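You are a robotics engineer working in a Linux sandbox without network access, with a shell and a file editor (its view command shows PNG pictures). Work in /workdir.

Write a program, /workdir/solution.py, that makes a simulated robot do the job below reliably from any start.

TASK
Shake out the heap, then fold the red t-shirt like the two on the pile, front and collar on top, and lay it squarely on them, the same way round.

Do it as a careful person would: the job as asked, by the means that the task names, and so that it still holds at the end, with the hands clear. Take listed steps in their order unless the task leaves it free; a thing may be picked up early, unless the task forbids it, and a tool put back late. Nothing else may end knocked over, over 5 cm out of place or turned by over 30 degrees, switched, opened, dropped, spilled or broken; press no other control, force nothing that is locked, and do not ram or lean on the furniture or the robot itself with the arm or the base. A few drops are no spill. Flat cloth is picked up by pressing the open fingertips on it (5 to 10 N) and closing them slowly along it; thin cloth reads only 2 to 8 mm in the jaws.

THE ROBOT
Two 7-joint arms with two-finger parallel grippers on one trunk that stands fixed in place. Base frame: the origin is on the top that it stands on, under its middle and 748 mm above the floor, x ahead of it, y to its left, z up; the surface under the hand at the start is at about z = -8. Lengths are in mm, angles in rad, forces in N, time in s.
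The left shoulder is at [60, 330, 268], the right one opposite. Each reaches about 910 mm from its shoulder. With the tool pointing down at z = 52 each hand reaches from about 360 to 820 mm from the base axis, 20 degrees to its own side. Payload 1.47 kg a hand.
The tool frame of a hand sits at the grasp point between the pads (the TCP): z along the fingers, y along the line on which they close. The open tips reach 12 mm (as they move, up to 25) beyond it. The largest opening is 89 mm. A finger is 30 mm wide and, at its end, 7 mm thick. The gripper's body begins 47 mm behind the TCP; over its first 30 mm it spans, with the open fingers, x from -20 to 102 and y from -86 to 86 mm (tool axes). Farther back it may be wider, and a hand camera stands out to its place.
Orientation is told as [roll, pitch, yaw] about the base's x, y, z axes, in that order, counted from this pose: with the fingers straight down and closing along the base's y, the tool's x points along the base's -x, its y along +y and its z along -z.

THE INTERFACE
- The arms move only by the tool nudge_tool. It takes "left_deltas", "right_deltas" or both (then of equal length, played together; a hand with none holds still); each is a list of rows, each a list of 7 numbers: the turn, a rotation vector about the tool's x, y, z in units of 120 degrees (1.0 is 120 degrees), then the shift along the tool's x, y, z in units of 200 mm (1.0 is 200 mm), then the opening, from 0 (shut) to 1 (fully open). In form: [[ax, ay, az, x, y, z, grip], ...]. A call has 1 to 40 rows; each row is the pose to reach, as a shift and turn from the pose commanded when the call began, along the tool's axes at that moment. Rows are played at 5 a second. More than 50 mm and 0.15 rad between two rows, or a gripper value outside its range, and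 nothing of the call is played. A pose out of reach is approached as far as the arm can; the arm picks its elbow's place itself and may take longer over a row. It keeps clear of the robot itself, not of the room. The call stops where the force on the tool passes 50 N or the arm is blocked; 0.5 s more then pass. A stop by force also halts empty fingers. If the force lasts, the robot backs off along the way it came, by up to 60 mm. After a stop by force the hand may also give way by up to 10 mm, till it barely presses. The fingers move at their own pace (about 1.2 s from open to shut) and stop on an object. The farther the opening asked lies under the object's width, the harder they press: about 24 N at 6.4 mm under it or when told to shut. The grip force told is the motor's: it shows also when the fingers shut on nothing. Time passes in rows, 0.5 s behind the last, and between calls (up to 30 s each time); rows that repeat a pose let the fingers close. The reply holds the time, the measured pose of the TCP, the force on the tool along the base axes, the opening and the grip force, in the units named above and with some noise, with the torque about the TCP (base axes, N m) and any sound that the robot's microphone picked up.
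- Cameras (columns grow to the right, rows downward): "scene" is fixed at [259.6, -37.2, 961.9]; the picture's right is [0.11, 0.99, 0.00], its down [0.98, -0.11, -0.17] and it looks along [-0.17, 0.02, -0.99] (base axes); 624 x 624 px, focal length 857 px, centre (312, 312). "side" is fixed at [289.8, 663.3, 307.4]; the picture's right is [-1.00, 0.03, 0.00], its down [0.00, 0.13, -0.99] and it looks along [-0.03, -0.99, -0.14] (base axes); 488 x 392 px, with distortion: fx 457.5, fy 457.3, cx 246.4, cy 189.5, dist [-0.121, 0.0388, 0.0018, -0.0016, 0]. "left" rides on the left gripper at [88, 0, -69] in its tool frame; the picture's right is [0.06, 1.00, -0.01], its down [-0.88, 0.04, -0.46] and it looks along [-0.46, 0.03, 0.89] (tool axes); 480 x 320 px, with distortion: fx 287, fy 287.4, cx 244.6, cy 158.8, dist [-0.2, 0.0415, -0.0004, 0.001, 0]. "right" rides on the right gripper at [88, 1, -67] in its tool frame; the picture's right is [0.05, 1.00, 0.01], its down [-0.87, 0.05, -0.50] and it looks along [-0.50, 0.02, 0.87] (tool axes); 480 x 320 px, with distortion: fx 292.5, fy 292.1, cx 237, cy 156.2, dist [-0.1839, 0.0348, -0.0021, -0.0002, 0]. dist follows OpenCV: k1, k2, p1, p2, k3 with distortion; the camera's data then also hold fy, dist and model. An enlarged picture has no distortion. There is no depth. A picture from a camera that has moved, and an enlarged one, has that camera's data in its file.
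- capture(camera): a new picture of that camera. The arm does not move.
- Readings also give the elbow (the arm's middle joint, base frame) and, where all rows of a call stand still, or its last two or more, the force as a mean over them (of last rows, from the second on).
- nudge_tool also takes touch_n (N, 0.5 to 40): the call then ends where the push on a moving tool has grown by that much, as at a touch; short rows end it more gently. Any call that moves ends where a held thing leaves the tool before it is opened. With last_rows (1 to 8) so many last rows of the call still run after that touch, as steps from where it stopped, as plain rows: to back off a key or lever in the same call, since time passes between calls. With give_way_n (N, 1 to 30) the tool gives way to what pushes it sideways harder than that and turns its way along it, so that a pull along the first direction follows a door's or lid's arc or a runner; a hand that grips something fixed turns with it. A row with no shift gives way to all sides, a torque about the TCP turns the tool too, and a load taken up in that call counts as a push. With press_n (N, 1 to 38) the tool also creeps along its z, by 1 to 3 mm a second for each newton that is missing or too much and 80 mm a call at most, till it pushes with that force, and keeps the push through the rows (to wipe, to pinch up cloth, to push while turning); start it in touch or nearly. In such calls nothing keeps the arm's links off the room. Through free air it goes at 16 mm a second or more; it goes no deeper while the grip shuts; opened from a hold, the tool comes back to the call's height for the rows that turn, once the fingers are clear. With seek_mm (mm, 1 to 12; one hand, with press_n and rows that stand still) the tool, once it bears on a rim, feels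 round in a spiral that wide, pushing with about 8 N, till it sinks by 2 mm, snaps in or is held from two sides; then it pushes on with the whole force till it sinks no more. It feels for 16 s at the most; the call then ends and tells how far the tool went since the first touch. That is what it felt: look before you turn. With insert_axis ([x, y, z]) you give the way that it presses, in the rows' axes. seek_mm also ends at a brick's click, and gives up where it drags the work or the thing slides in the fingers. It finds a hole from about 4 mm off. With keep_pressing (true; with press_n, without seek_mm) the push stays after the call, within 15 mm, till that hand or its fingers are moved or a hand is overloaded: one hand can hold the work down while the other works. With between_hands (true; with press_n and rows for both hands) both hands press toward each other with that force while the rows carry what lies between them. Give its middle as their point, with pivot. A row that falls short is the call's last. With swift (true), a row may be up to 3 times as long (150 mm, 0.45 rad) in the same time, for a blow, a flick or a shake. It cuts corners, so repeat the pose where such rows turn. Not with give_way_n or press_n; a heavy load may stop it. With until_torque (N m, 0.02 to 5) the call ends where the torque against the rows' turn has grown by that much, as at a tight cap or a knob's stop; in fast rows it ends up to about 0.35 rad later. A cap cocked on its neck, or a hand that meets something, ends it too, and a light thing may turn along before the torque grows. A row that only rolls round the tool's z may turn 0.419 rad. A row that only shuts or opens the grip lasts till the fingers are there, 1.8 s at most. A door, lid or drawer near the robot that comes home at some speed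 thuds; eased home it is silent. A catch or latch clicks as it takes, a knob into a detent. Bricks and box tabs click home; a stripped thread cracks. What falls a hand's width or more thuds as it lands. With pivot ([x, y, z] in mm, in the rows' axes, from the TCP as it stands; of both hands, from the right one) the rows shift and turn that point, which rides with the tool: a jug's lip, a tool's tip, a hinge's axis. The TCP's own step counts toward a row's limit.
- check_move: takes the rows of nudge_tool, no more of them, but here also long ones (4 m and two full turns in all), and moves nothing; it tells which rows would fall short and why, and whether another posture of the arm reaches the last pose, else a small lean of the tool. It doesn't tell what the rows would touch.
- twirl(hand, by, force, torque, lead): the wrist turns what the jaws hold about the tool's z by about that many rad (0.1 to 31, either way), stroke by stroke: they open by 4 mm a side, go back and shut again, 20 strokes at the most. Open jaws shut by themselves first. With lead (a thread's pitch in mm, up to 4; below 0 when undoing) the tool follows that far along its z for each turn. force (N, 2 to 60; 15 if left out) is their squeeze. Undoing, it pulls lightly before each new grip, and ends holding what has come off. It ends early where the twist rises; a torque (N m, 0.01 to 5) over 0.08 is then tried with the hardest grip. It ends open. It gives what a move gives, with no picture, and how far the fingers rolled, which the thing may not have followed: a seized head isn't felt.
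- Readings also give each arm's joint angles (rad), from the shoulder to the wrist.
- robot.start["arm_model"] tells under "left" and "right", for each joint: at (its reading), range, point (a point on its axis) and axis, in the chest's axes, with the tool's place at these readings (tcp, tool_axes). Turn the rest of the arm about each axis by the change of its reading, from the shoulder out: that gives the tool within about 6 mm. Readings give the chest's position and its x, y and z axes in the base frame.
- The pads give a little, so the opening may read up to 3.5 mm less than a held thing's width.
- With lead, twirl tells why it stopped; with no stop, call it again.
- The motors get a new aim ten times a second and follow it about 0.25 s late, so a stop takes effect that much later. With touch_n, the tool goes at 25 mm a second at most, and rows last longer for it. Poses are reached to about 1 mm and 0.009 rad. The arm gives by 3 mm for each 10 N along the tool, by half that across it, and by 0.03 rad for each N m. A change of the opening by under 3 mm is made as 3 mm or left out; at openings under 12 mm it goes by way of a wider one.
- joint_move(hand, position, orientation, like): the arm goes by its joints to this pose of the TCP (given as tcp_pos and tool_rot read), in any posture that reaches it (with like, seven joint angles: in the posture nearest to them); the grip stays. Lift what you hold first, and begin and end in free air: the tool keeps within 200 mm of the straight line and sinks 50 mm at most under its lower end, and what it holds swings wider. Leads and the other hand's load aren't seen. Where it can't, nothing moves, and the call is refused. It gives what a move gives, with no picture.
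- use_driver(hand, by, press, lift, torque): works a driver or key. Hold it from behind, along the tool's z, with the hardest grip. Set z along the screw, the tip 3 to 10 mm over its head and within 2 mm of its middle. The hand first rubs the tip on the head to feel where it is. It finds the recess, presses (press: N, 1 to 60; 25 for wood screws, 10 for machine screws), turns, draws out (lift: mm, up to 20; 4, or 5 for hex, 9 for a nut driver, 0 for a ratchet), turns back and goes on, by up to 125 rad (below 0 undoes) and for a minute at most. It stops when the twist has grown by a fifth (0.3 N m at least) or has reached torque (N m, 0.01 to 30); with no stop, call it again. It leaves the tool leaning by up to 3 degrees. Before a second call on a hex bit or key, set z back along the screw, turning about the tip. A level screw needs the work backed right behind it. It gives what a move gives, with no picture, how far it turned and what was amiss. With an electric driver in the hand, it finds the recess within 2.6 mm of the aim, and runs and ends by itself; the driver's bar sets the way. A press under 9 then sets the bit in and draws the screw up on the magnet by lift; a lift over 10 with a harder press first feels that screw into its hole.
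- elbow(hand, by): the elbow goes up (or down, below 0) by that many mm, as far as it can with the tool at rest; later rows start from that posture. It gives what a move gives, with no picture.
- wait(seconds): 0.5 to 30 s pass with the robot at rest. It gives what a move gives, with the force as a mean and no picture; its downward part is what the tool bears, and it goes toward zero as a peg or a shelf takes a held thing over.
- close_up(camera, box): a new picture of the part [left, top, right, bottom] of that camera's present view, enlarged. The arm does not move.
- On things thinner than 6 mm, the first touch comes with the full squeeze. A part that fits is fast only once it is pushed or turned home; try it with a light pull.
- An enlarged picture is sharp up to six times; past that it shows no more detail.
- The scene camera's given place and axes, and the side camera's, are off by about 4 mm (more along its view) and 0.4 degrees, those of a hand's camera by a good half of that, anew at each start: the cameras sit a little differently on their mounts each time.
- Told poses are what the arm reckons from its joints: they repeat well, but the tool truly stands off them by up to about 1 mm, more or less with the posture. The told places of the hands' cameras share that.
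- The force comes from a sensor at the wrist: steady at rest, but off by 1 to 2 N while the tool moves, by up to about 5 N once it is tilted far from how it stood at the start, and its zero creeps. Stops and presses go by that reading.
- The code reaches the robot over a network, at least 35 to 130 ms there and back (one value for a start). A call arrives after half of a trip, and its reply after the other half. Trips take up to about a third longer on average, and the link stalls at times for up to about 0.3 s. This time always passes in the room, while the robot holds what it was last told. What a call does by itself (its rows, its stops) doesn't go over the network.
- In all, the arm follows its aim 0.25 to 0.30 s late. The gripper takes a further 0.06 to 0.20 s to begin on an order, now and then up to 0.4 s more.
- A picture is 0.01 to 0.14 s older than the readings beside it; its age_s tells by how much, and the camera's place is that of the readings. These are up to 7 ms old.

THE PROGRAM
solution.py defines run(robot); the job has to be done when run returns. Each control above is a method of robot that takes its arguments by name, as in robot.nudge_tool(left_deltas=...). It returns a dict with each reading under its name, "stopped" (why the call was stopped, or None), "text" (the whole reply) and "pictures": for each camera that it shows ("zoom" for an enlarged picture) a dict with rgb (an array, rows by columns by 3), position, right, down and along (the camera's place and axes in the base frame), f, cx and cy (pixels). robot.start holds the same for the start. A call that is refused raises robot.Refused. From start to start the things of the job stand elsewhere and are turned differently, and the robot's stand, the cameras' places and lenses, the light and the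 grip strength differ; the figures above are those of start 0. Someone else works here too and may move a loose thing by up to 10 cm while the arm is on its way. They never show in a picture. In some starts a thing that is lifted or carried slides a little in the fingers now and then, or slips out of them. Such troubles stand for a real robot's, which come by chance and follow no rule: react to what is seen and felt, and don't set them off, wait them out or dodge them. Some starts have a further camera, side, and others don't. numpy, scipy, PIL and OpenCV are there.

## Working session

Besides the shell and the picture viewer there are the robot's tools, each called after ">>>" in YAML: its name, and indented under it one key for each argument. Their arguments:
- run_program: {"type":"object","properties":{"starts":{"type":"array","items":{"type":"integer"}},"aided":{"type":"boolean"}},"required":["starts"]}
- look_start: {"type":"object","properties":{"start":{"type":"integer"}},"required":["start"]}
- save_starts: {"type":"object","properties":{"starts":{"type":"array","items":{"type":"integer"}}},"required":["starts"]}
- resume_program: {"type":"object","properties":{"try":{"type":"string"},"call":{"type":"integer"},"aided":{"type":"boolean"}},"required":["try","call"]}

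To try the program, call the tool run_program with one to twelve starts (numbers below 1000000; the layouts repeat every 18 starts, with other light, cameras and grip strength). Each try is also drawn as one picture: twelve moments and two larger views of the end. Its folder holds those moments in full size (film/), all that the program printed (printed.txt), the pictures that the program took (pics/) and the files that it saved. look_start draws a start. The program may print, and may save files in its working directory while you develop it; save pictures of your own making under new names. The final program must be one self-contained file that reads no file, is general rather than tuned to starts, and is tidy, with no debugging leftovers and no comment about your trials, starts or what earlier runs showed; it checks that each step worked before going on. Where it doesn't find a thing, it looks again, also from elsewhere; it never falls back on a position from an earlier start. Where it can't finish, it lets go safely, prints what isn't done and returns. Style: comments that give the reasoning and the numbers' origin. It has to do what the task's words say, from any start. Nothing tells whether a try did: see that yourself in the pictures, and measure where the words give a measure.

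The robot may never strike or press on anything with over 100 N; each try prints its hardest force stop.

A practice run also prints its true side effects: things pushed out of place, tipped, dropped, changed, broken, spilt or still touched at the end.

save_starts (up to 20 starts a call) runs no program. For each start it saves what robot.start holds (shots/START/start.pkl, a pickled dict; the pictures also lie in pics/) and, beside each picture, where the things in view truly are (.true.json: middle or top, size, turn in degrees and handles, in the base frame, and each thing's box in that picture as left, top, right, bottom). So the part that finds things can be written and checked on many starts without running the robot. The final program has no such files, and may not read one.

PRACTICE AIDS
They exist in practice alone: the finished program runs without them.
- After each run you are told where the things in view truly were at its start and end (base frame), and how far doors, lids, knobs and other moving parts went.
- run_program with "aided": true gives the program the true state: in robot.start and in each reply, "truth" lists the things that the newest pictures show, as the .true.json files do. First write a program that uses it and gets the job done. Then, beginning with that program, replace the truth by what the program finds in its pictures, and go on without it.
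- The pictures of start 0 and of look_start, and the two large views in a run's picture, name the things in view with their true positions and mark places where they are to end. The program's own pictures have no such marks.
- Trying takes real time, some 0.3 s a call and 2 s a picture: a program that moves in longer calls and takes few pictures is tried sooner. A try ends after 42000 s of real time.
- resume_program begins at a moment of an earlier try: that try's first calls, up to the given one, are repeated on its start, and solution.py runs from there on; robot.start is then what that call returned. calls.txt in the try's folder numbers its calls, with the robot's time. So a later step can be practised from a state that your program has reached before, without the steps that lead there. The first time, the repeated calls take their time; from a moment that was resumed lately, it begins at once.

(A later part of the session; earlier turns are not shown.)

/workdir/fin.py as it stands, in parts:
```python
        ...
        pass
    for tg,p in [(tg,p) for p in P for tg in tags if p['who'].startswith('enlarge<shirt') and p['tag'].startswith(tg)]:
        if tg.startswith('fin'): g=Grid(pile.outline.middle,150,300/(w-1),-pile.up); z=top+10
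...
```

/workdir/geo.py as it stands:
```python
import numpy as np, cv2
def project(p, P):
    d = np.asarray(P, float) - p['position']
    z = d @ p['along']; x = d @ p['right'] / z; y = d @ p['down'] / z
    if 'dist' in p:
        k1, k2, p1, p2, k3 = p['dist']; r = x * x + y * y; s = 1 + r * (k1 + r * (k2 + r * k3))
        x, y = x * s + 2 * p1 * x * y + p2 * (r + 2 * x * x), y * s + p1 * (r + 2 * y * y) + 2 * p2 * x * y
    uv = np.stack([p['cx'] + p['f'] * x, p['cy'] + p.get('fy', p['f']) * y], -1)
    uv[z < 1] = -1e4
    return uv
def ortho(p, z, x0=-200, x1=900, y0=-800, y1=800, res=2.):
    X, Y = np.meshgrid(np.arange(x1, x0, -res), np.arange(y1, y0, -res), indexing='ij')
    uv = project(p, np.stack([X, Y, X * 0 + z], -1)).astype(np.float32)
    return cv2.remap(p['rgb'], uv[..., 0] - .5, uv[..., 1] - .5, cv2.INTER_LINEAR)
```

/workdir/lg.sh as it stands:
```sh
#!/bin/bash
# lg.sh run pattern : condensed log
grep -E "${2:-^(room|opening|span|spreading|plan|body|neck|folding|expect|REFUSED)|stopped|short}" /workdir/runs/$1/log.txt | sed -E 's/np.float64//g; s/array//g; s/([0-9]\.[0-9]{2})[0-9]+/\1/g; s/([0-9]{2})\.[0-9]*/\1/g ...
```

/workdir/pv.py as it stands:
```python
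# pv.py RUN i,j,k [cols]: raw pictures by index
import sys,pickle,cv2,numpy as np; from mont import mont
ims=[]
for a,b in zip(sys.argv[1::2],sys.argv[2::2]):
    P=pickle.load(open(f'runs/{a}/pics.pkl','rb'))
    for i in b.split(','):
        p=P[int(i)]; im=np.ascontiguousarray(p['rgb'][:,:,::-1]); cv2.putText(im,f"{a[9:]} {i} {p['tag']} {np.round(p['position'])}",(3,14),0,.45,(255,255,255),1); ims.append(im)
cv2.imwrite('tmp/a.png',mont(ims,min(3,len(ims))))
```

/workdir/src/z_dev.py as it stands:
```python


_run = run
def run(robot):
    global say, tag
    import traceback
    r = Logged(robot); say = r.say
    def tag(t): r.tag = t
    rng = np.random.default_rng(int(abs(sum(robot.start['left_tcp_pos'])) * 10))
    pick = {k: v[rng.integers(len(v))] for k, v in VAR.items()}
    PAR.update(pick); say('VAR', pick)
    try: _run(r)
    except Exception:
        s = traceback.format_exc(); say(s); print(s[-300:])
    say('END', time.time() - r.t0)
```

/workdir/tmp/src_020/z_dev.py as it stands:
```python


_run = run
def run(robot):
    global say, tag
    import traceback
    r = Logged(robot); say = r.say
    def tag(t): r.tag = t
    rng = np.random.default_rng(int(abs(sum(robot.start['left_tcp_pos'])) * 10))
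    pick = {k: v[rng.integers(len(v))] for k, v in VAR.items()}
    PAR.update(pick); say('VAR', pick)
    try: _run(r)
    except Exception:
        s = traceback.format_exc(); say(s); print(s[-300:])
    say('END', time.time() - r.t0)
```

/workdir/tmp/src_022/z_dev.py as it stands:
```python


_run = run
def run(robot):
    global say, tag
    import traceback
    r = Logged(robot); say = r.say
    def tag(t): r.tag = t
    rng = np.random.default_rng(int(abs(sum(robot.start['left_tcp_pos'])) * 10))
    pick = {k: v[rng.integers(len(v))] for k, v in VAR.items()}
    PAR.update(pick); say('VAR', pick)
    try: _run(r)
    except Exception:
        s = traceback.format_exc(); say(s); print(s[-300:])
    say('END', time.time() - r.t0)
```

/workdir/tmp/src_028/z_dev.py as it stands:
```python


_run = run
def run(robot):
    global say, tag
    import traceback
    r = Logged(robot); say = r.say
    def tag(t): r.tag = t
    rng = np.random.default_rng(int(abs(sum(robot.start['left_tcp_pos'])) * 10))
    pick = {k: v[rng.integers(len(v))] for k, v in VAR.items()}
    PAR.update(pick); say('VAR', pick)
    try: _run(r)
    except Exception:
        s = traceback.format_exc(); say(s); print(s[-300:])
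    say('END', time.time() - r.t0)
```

```bash
cd /workdir; sed -i 's/^    for tg,p in \[(tg,p) for p in P for tg in tags/    for tg,p in [(tg,p) for p in P for tg in tags/' fin.py; python3 fin.py '029_*' 300 5 final; cp tmp/a.png tmp/b.png; python3 pv.py 029_start445 -1 029_start463 -1 029_start481 -1; python3 - <<'EOF'
import cv2,numpy as np
a,b=cv2.imread('/workdir/tmp/a.png'),cv2.imread('/workdir/tmp/b.png'); a=cv2.resize(a,(b.shape[1],a.shape[0]*b.shape[1]//a.shape[1])); cv2.imwrite('/workdir/tmp/a.png',np.vstack([b,a]))
EOF
```

```text
(no output)
```

View /workdir/tmp/a.png

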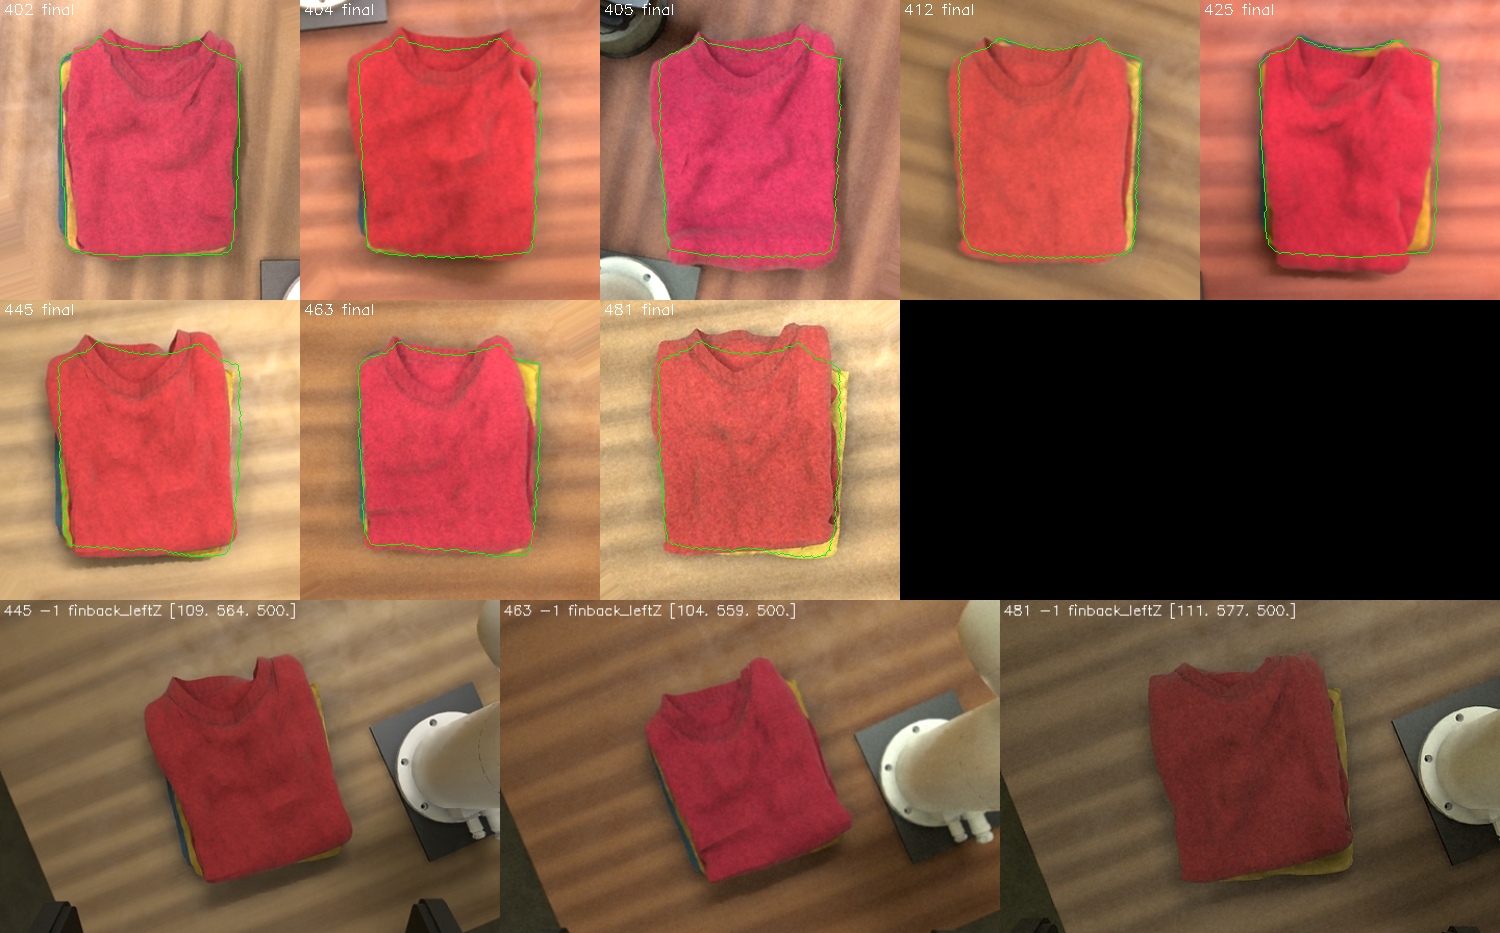

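```bash
cd /workdir && for r in 442 478 424; do echo == $r; ./lg.sh 029_start$r '^(goal|spreading|folding|REFUSED|fetch|stacking|slid|from home|carry|packet|push)|fall short' 210 | uniq | head -24; done; python3 st.py '029_start442,029_start478,029_start425' 215 7 '' x
```

```text
== 442
stacking 106 43,-61,0,8,20
fetching 162 [160 0.]
goal 569 [ 458,-301],[-0.77,0.64],0
folding cost 305 0
stacking 105 43,-61,0,8,20
fetching 203 [200 40]
push [200 40] right [[8.82,132,-0.72,3.21,0.1,0.01],[43,134,-0.72,3.21,-0.05,-0.0],[243,174,-0.72,3.21,-0.35,-0.02],[213,172,-0.72,3.21,-0.35,-0.02]]
from home [0. 0.]
== 478
stacking 103 42,-60,0,8,30
fetching 162 [160 0.]
goal 454 [515,-92],[-0.98,-0.17],0
folding cost 606 30
goal 576 [515,-92],[-0.98,-0.17],0
spreading False 426 [505,-75],[-0.94,-0.34]
folding cost 611 30
stacking 105 43,-61,0,0,20
fetching 162 [160 0.]
push [160 0.] right [[6.31,153,-0.31,3.21,0.1,0.01],[41,155,-0.31,3.21,-0.05,-0.0],[201,155,-0.31,3.21,-0.5,-0.03],[171,153,-0.31,3.21,-0.5,-0.03]]
from home [0. 0.]
== 424
stacking 106 43,-61,0,8,20
fetching 164 [160 0.]
goal 463 [ 506,-111],[-0.98,-0.17],30
goal 585 [ 506,-111],[-0.98,-0.17],30
spreading False 435 [496,-64],[-0.94,-0.34]
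goal 463 [ 506,-111],[-0.98,-0.17],30
goal 585 [ 506,-111],[-0.98,-0.17],30
spreading False 435 [496,-64],[-0.94,-0.34]
goal 463 [ 506,-111],[-0.98,-0.17],30
```

View /workdir/tmp/a.png

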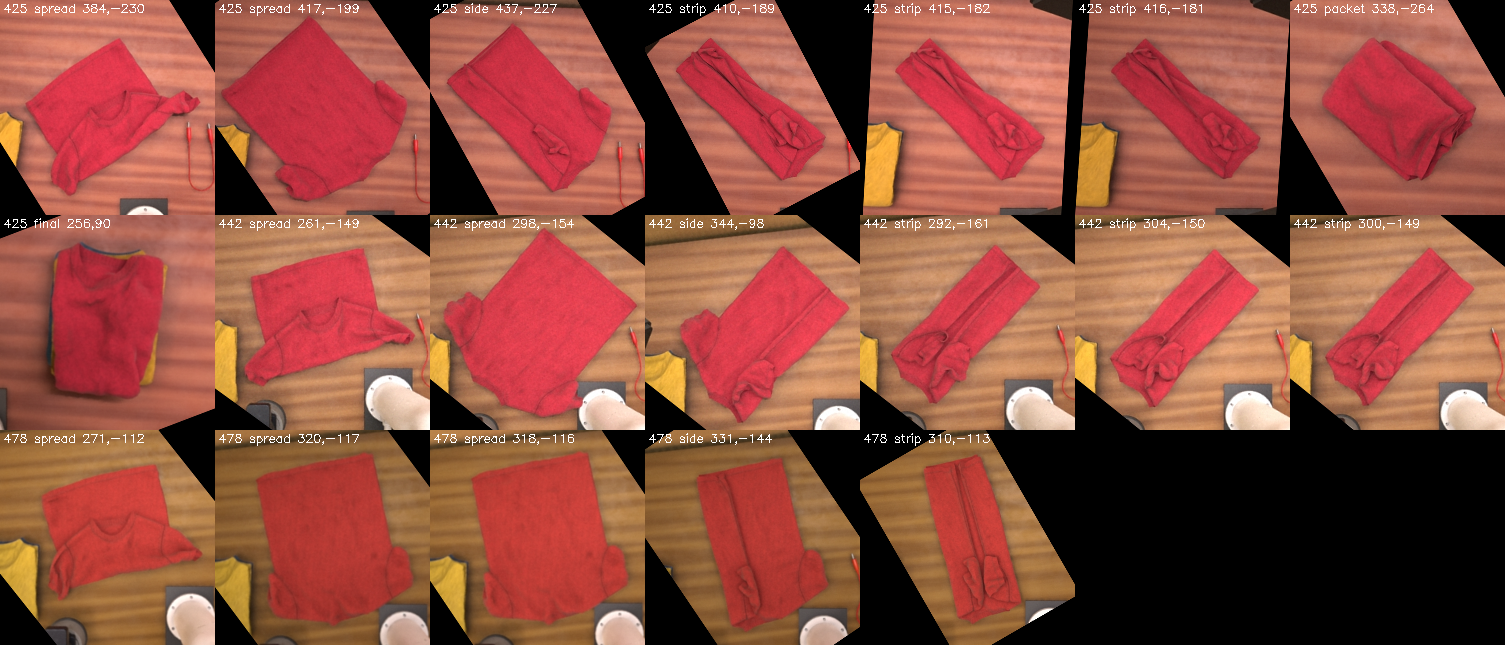

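```bash
cd /workdir && for r in 442 478; do echo == $r; grep -B3 -A7 '^push' runs/029_start$r/log.txt | grep -v '^push' | cut -c1-330; done; echo; grep -B2 -A1 'short' runs/029_start424/log.txt | cut -c1-330 | head -12;  ./lg.sh 029_start424 '^(body|neck|plan)' 200; ./lg.sh 029_start425 '^(goal|folding|expect|tuck|plan)' 250
```

```text
== 442
   route right [3, 6, 7, 7, 10]
[3752s t=445.0] swing<swing_round<reach<one_hand<push_pi  | r [ 67  76 162] F[0.4, 0.5, -0.6] w88.8 el[  60 -311  565] j7 1.4
[3753s t=447.0] one_hand<push_pile<fetch_pile<stack<pers  | r [ 11 133 123] F[0.3, 0.4, -0.5] w56.0 el[  58 -240  552] j7 1.5
[3789s t=452.8] push_pile<fetch_pile<stack<persist<work  | r [206 173  50] F[0.3, 0.9, -0.7] w56.0 el[  61 -164  515] j7 1.7 right hand out of reach, approached as far as the arm can: row 26 (row 26: the arm would meet the other arm; short by 14.0 mm and 0.0 rad)
[3791s t=453.7] push_pile<fetch_pile<stack<persist<work  | r [206 173  50] F[0.2, 0.7, -1.1] w56.0 el[  61 -164  515] j7 1.7
[3793s t=455.3] push_pile<fetch_pile<stack<persist<work  | r [205 173  50] F[0.2, 0.6, -1.2] w56.0 el[  61 -164  515] j7 1.7 right hand out of reach, approached as far as the arm can: row 1 (row 1: the arm would meet the other arm; short by 53.0 mm and 0.0 rad)
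[3795s t=456.5] let_go<work  | l [162 499 436] F[0.3, 0.2, -0.1] w88.4 el[-11 233 540] j7 -0.2 | r [206 172  52] F[0.4, 0.6, -1.1] w56.0 el[  61 -166  516] j7 1.7 right hand out of reach, approached as far as the arm can: row 3 (row 3: the arm would meet the other arm; short by 29.0 mm and 0.0 rad)
[3796s t=457.4] let_go<work  | r [206 172  52] F[0.3, 0.5, -1.0] w56.0 el[  61 -166  516] j7 1.7
[3797s t=458.1] let_go<work  | l [162 499 426] F[0.3, -0.3, 0.1] w88.4 el[-13 230 539] j7 -0.2 | r [206 173  52] F[0.4, 0.5, -1.1] w56.0 el[  61 -165  516] j7 1.7 left hand out of reach, approached as far as the arm can: row 1 (row 1: the arm would meet the other arm; short by 19.0 mm and 0.0 rad)
[3797s t=459.0] let_go<work  | r [206 173  52] F[0.4, 0.5, -1.1] w56.0 el[  61 -165  516] j7 1.7
== 478
[3243s t=438.6] one_hand<push_pile<fetch_pile<stack<pers  | r [ 25 138 134] F[0.2, 0.2, 0.5] w61.2 el[  64 -243  553] j7 1.5
[3244s t=440.0] one_hand<push_pile<fetch_pile<stack<pers  | r [ 25 138 134] F[0.3, 0.2, 0.4] w56.0 el[  64 -243  553] j7 1.5 right hand out of reach, approached as far as the arm can: row 1 (row 1: the arm would meet the other arm; short by 26.0 mm and 0.0 rad)
[3245s t=441.0] one_hand<push_pile<fetch_pile<stack<pers  | r [ 25 138 134] F[0.3, 0.1, 0.4] w56.0 el[  64 -243  553] j7 1.5
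[3246s t=441.9] push_pile<fetch_pile<stack<persist<work  | r [ 24 139 133] F[0.3, 0.3, 0.5] w56.0 el[  64 -242  552] j7 1.5 right hand out of reach, approached as far as the arm can: row 1 (row 1: the arm would meet the other arm; short by 30.0 mm and 0.0 rad)
[3247s t=442.8] push_pile<fetch_pile<stack<persist<work  | r [ 24 139 133] F[0.3, 0.3, 0.5] w56.0 el[  64 -242  552] j7 1.5
[3248s t=443.7] push_pile<fetch_pile<stack<persist<work  | r [ 24 139 133] F[0.2, 0.3, 0.5] w56.0 el[  64 -242  552] j7 1.5 right hand out of reach, approached as far as the arm can: row 1 (row 1: the arm would meet the other arm; short by 62.0 mm and 0.0 rad)
[3249s t=445.4] let_go<work  | l [202 499 465] F[-0.3, -0.8, 0.2] w88.8 el[ 17 253 552] j7 -0.2 | r [ 25 138 189] F[0.2, 0.2, -0.1] w56.0 el[  60 -266  559] j7 1.5 right hand out of reach, approached as far as the arm can: row 4 (row 4: the arm would meet the other arm; short by 4.0 mm and 0.0 rad)
[3251s t=447.3] withdraw<let_go<work  | l [162 500 465] F[-0.1, -0.6, 0.2] w88.8 el[  4 239 546] j7 -0.2 | r [ 81  82 189] F[-0.1, 0.1, -0.1] w56.0 el[  55 -317  565] j7 1.3
[3252s t=448.8] let_go  | l [162 500 525] F[-0.2, -0.5, 0.0] w88.8 el[ 21 268 557] j7 -0.3 | r [ 81  81 249] F[0.2, -0.2, 0.3] w56.0 el[  50 -335  565] j7 1.3
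[3253s t=449.7] withdraw<let_go  | l [133 529 525] F[-0.1, -0.8, 0.2] w88.8 el[ 22 277 559] j7 -0.4 | r [ 81  82 249] F[0.3, -0.1, 0.4] w56.0 el[  50 -334  565] j7 1.3

body None False False
plan 36 {'left': [[104,-107,-3.82,0.76,-0.11,-0.1,42],[212,29,2.18,-0.07,0.15,-0.01,0.0]],'right': [[250,-256,-3.82,3.36,0.29,0.06,42],[212,-389,2.18,2.52,0.43,0.61,0.0]]}
body [441,-97],[-0.97,-0.25],319,276,5.00,-21,[296,292,276,276,276,273,275,273,274,277,271,263,284] False False
plan 28 {'left': [[390,37,-3.82,1.82,-0.0,0.0,34],[456,29,2.18,1.75,0.0,0.0,0.0]],'right': [[465,-238,-3.82,4.96,-0.04,0.15,34],[512,-261,2.18,4.89,-0.32,0.4,0.0]]}
body [ 505,-119],[-0.98,-0.18],317,427,3.84,22,[-99,375,390,400,409,425,419,410,410,396,384,373,352] False False
body [ 505,-119],[-0.98,-0.18],317,427,4.09,19,[286,376,390,400,411,427,418,411,411,396,385,373,350] False False
plan 47 {'left': [[121,-40,-3.82,0.49,0.4,0.21,42],[158,30,2.18,0.41,0.41,0.18,0.0]],'right': [[191,-348,-3.82,2.5,0.36,-0.27,42],[230,-381,2.18,2.42,0.5,0.56,0.0]]}
body [ 467,-111],[-0.95,-0.32],317,421,2.49,3.0,[337,379,388,397,409,416,405,384,391,384,384,377,332] False False
plan 28 {'left': [[416,21,-3.82,1.89,-0.0,0.0,33],[463,29,2.18,1.75,0.0,0.0,0.0]],'right': [[498,-249,-3.82,5.04,-0.05,0.14,32],[505,-260,2.18,4.89,-0.32,0.4,0.0]]}
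body [ 506 ,-113],[-0.98,-0.19],321,423,4.73,26,[-99,372,388,396,407,419,413,396,390,389,384,375,321] False False
plan 217 {'left': [[473,26,-3.82,1.76,-0.0,0.0,32],[423,66,2.18,1.92,0.0,0.0,0.0]],'right': [[529,-255,-3.82,4.9,-0.08,0.44,32],[527,-211,2.18,5.06,-0.44,0.48,0.0]]}
body [492,-66],[-0.95,-0.32],320,428,4.19,26,[-99,380,393,402,412,428,413,400,401,401,392,381,353] False False
plan 48 {'left': [[120,-20,-3.82,0.7,0.35,0.29,42],[212,29,2.18,0.41,0.14,0.06,0.0]],'right': [[210,-341,-3.82,2.79,0.42,-0.16,42],[212,-389,2.18,2.5,0.45,0.6,0.0]]}
body [444 ,-89],[-0.92,-0.4 ],320,387,2.27,-22,[318,368,369,362,357,354,376,361,385,386,381,375,349] False False
plan 28 {'left': [[378,37,-3.82,1.98,-0.0,0.0,35],[458,30,2.18,1.75,0.0,0.0,0.0]],'right': [[491,-225,-3.82,5.12,-0.06,0.14,32],[510,-261,2.18,4.89,-0.32,0.4,0.0]]}
plan 29 {'left': [[295,-103,-4.1,3.73,-0.0,-0.0,42],[210,-93,1.9,3.58,0.0,0.0,0.0]],'right': [[417,-274,-4.1,3.22,-0.15,-0.01,42],[417,-451,1.9,3.06,-0.13,0.26,0.0]]}
goal 292 [565,-40],[-0.77,-0.64],0
plan 11 {'left': [[396,-23,-4.1,2.15,-0.08,0.13,33],[451,52,1.9,2.27,-0.1,0.11,0.0]],'right': [[558,-252,-4.1,5.29,-0.08,0.13,32],[646,-162,1.9,5.41,-0.38,0.07,0.0]]}
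folding cost 153 0
expect 318 433 got [564 -48] [-0.74 -0.68] 321 426 2.45 45
plan 10 {'left': [[448,52,-4.1,3.89,-0.0,-0.0,32],[531,-37,6.9,3.89,0.17,-0.18,0.0]],'right': [[181,-154,-4.1,3.89,0.22,0.2,46],[311,-295,6.9,3.89,0.56,-0.16,0.0]]}
expect 243 433 got [585 -70] [-0.71 -0.7 ] 237 424 4.78 28
plan 13 {'left': [[650,-156,-4.1,5.22,-0.22,0.39,33],[554,-78,6.9,3.92,-0.14,0.57,0.0]],'right': [[430,-412,-4.1,3.92,0.21,0.21,42],[325,-306,6.9,3.92,0.04,0.39,0.0]]}
expect 168 433 got [553 -24] [-0.68 -0.73] 140 427 10 12
tuck 377 82 4
expect 168 433 got [557 -29] [-0.68 -0.73] 139 426 10 11
tuck 387 -81 4
expect 168 433 got [558 -30] [-0.68 -0.74] 138 425 9.87 10
plan 42 {'left': [[521,-4.16,-2.1,2.4,-0.33,0.31,36],[256,-292,15,2.4,-0.16,0.49,0.0]],'right': [[580,-70,-2.1,2.4,0.22,-0.2,36],[327,-345,15,2.4,0.33,-0.31,0.0]]}
expect 168 216 got [ 403 -185] [-0.62 -0.78] 152 206 8.54 4.96
plan 37 {'left': [[351,-156,-4.1,5.61,-0.08,0.38,44],[200,156,41,4.64,0.24,-0.17,0.0]],'right': [[440,-231,-4.1,2.47,0.27,0.1,48],[192,36,41,1.5,-0.02,-0.3,0.0]]}
```

```bash
cd /workdir && python3 fin.py '029_start425,026_start407' 380 4 side,strip; grep -A12 '^plan 13 ' runs/029_start425/log.txt | grep -E 'pinch<turn|follow|release' | grep -v 'pic\|swing\|check' | cut -c1-220;  grep -A22 '^plan 13 ' runs/029_start425/log.txt | grep -E 'follow|release' | cut -c1-220; ./lg.sh 026_start407 '^(goal|folding|expect|tuck|plan)' 250 | sed -n 2,10p
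```

```text
[1471s t=256.5] approach<pinch<turn_over<fold_second_sid  | l [ 645 -148   97] F[-0.6, -0.6, 0.6] w33.6 el[266 172 414] j7 2.5 | r [ 436 -408   98] F[-0.3, -1.0, -0.3] w42.3 el[ 131 -335  557] j7 -0.7
[1474s t=257.8] pinch<turn_over<fold_second_side<persist  | l [ 645 -148   41] F[-0.3, -0.5, 0.3] w33.6 el[277 165 389] j7 2.5 | r [ 436 -408   41] F[-0.2, -0.9, -0.1] w42.3 el[ 170 -337  545] j7 -0.6
[1566s t=266.2] follow<turn_over<fold_second_side<persis  | l [549 -65  32] F[-0.6, -0.9, 0.7] w2.3 el[285 281 457] j7 0.9 | r [ 324 -297   34] F[0.9, -0.6, 2.1] w4.4 el[  78 -319  565] j7 0.0
[1587s t=268.2] release<turn_over<fold_second_side<persi  | l [514 -30  96] F[-0.5, -0.5, 0.3] w41.6 el[234 316 509] j7 0.9 | r [ 288 -262   93] F[0.1, -0.9, -0.4] w42.3 el[  -6 -342  558] j7 -0.1
[1590s t=269.4] withdraw<release<turn_over<fold_second_s  | l [458  25 201] F[-0.4, -0.5, 0.1] w41.6 el[ 68 279 561] j7 0.6 | r [ 346 -206  198] F[0.0, -0.8, -0.5] w42.3 el[  16 -333  562] j7 -0.1
goal 269 [559,-80],[-0.87,-0.5 ],0
plan 7 {'left': [[427,-15,-4.09,1.91,-0.05,0.14,33],[465,35,1.91,2.09,-0.08,0.13,0.0]],'right': [[525,-282,-4.09,5.06,-0.0,0.0,33],[614,-218,1.91,5.24,-0.08,0.13,0.0]]}
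folding cost 168 0
expect 321 437 got [555 -83] [-0.86 -0.5 ] 322 428 2.67 46
plan 10 {'left': [[459,39,-4.09,3.67,-0.0,-0.0,33],[520,-67,6.91,3.67,0.13,-0.22,0.0]],'right': [[156,-107,-4.09,3.67,0.26,0.15,43],[253,-274,6.91,3.67,0.51,-0.28,0.0]]}
expect 245 437 got [ 576 -114] [-0.85 -0.53] 240 429 4.54 39
plan 14 {'left': [[627,-209,-4.09,1.85,-0.13,0.43,32],[550,-108,6.91,0.55,0.12,0.37,0.0]],'right': [[347,-419,-4.09,3.7,0.26,0.16,46],[269,-293,6.91,3.7,0.12,0.66,0.0]]}
expect 170 437 got [561 -78] [-0.84 -0.54] 164 427 3.86 3.09
plan 57 {'left': [[523,-34,-2.09,2.14,-0.24,0.38,36],[196,-243,15,2.14,-0.03,0.51,0.0]],'right': [[580,-133,-2.09,2.14,0.16,-0.25,37],[263,-336,15,2.14,0.37,-0.12,0.0]]}
```

View /workdir/tmp/a.png

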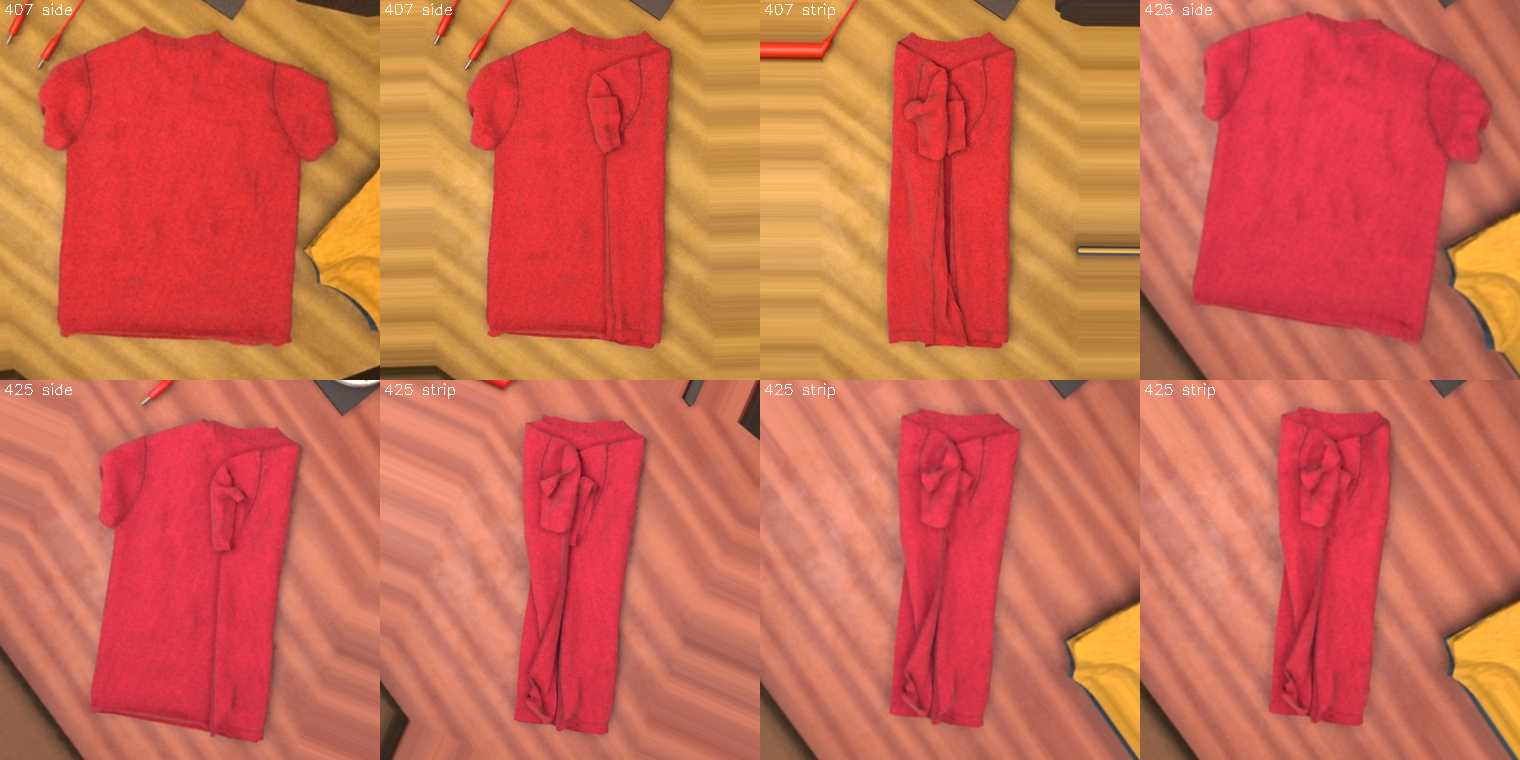

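```bash
cd /workdir && wc -l src/*.py && cat build.sh var.py
```

```text
    85 src/a_head.py
   433 src/b_see.py
   461 src/c_arm.py
   467 src/d_plan.py
   686 src/e_job.py
    15 src/z_dev.py
  2147 total
#!/bin/bash
# ./build.sh -> final ; ./build.sh dev [extra.py] -> with log
cd /workdir
(cat src/[a-e]_*.py; echo; echo 'def say(*a): pass'; echo 'tag = say') > parts.py
if [ "$1" = dev ]; then cat src/[a-e]_*.py $2 devlog.py src/z_dev.py > solution.py
else cat src/[a-e]_*.py | grep -v '#D$' > solution.py; fi
python3 -m py_compile solution.py && wc -l solution.py
VAR = dict(hem_rise=[14], rise=[16], pat=[6])
PAR.update(tries=1, loops=7)
```

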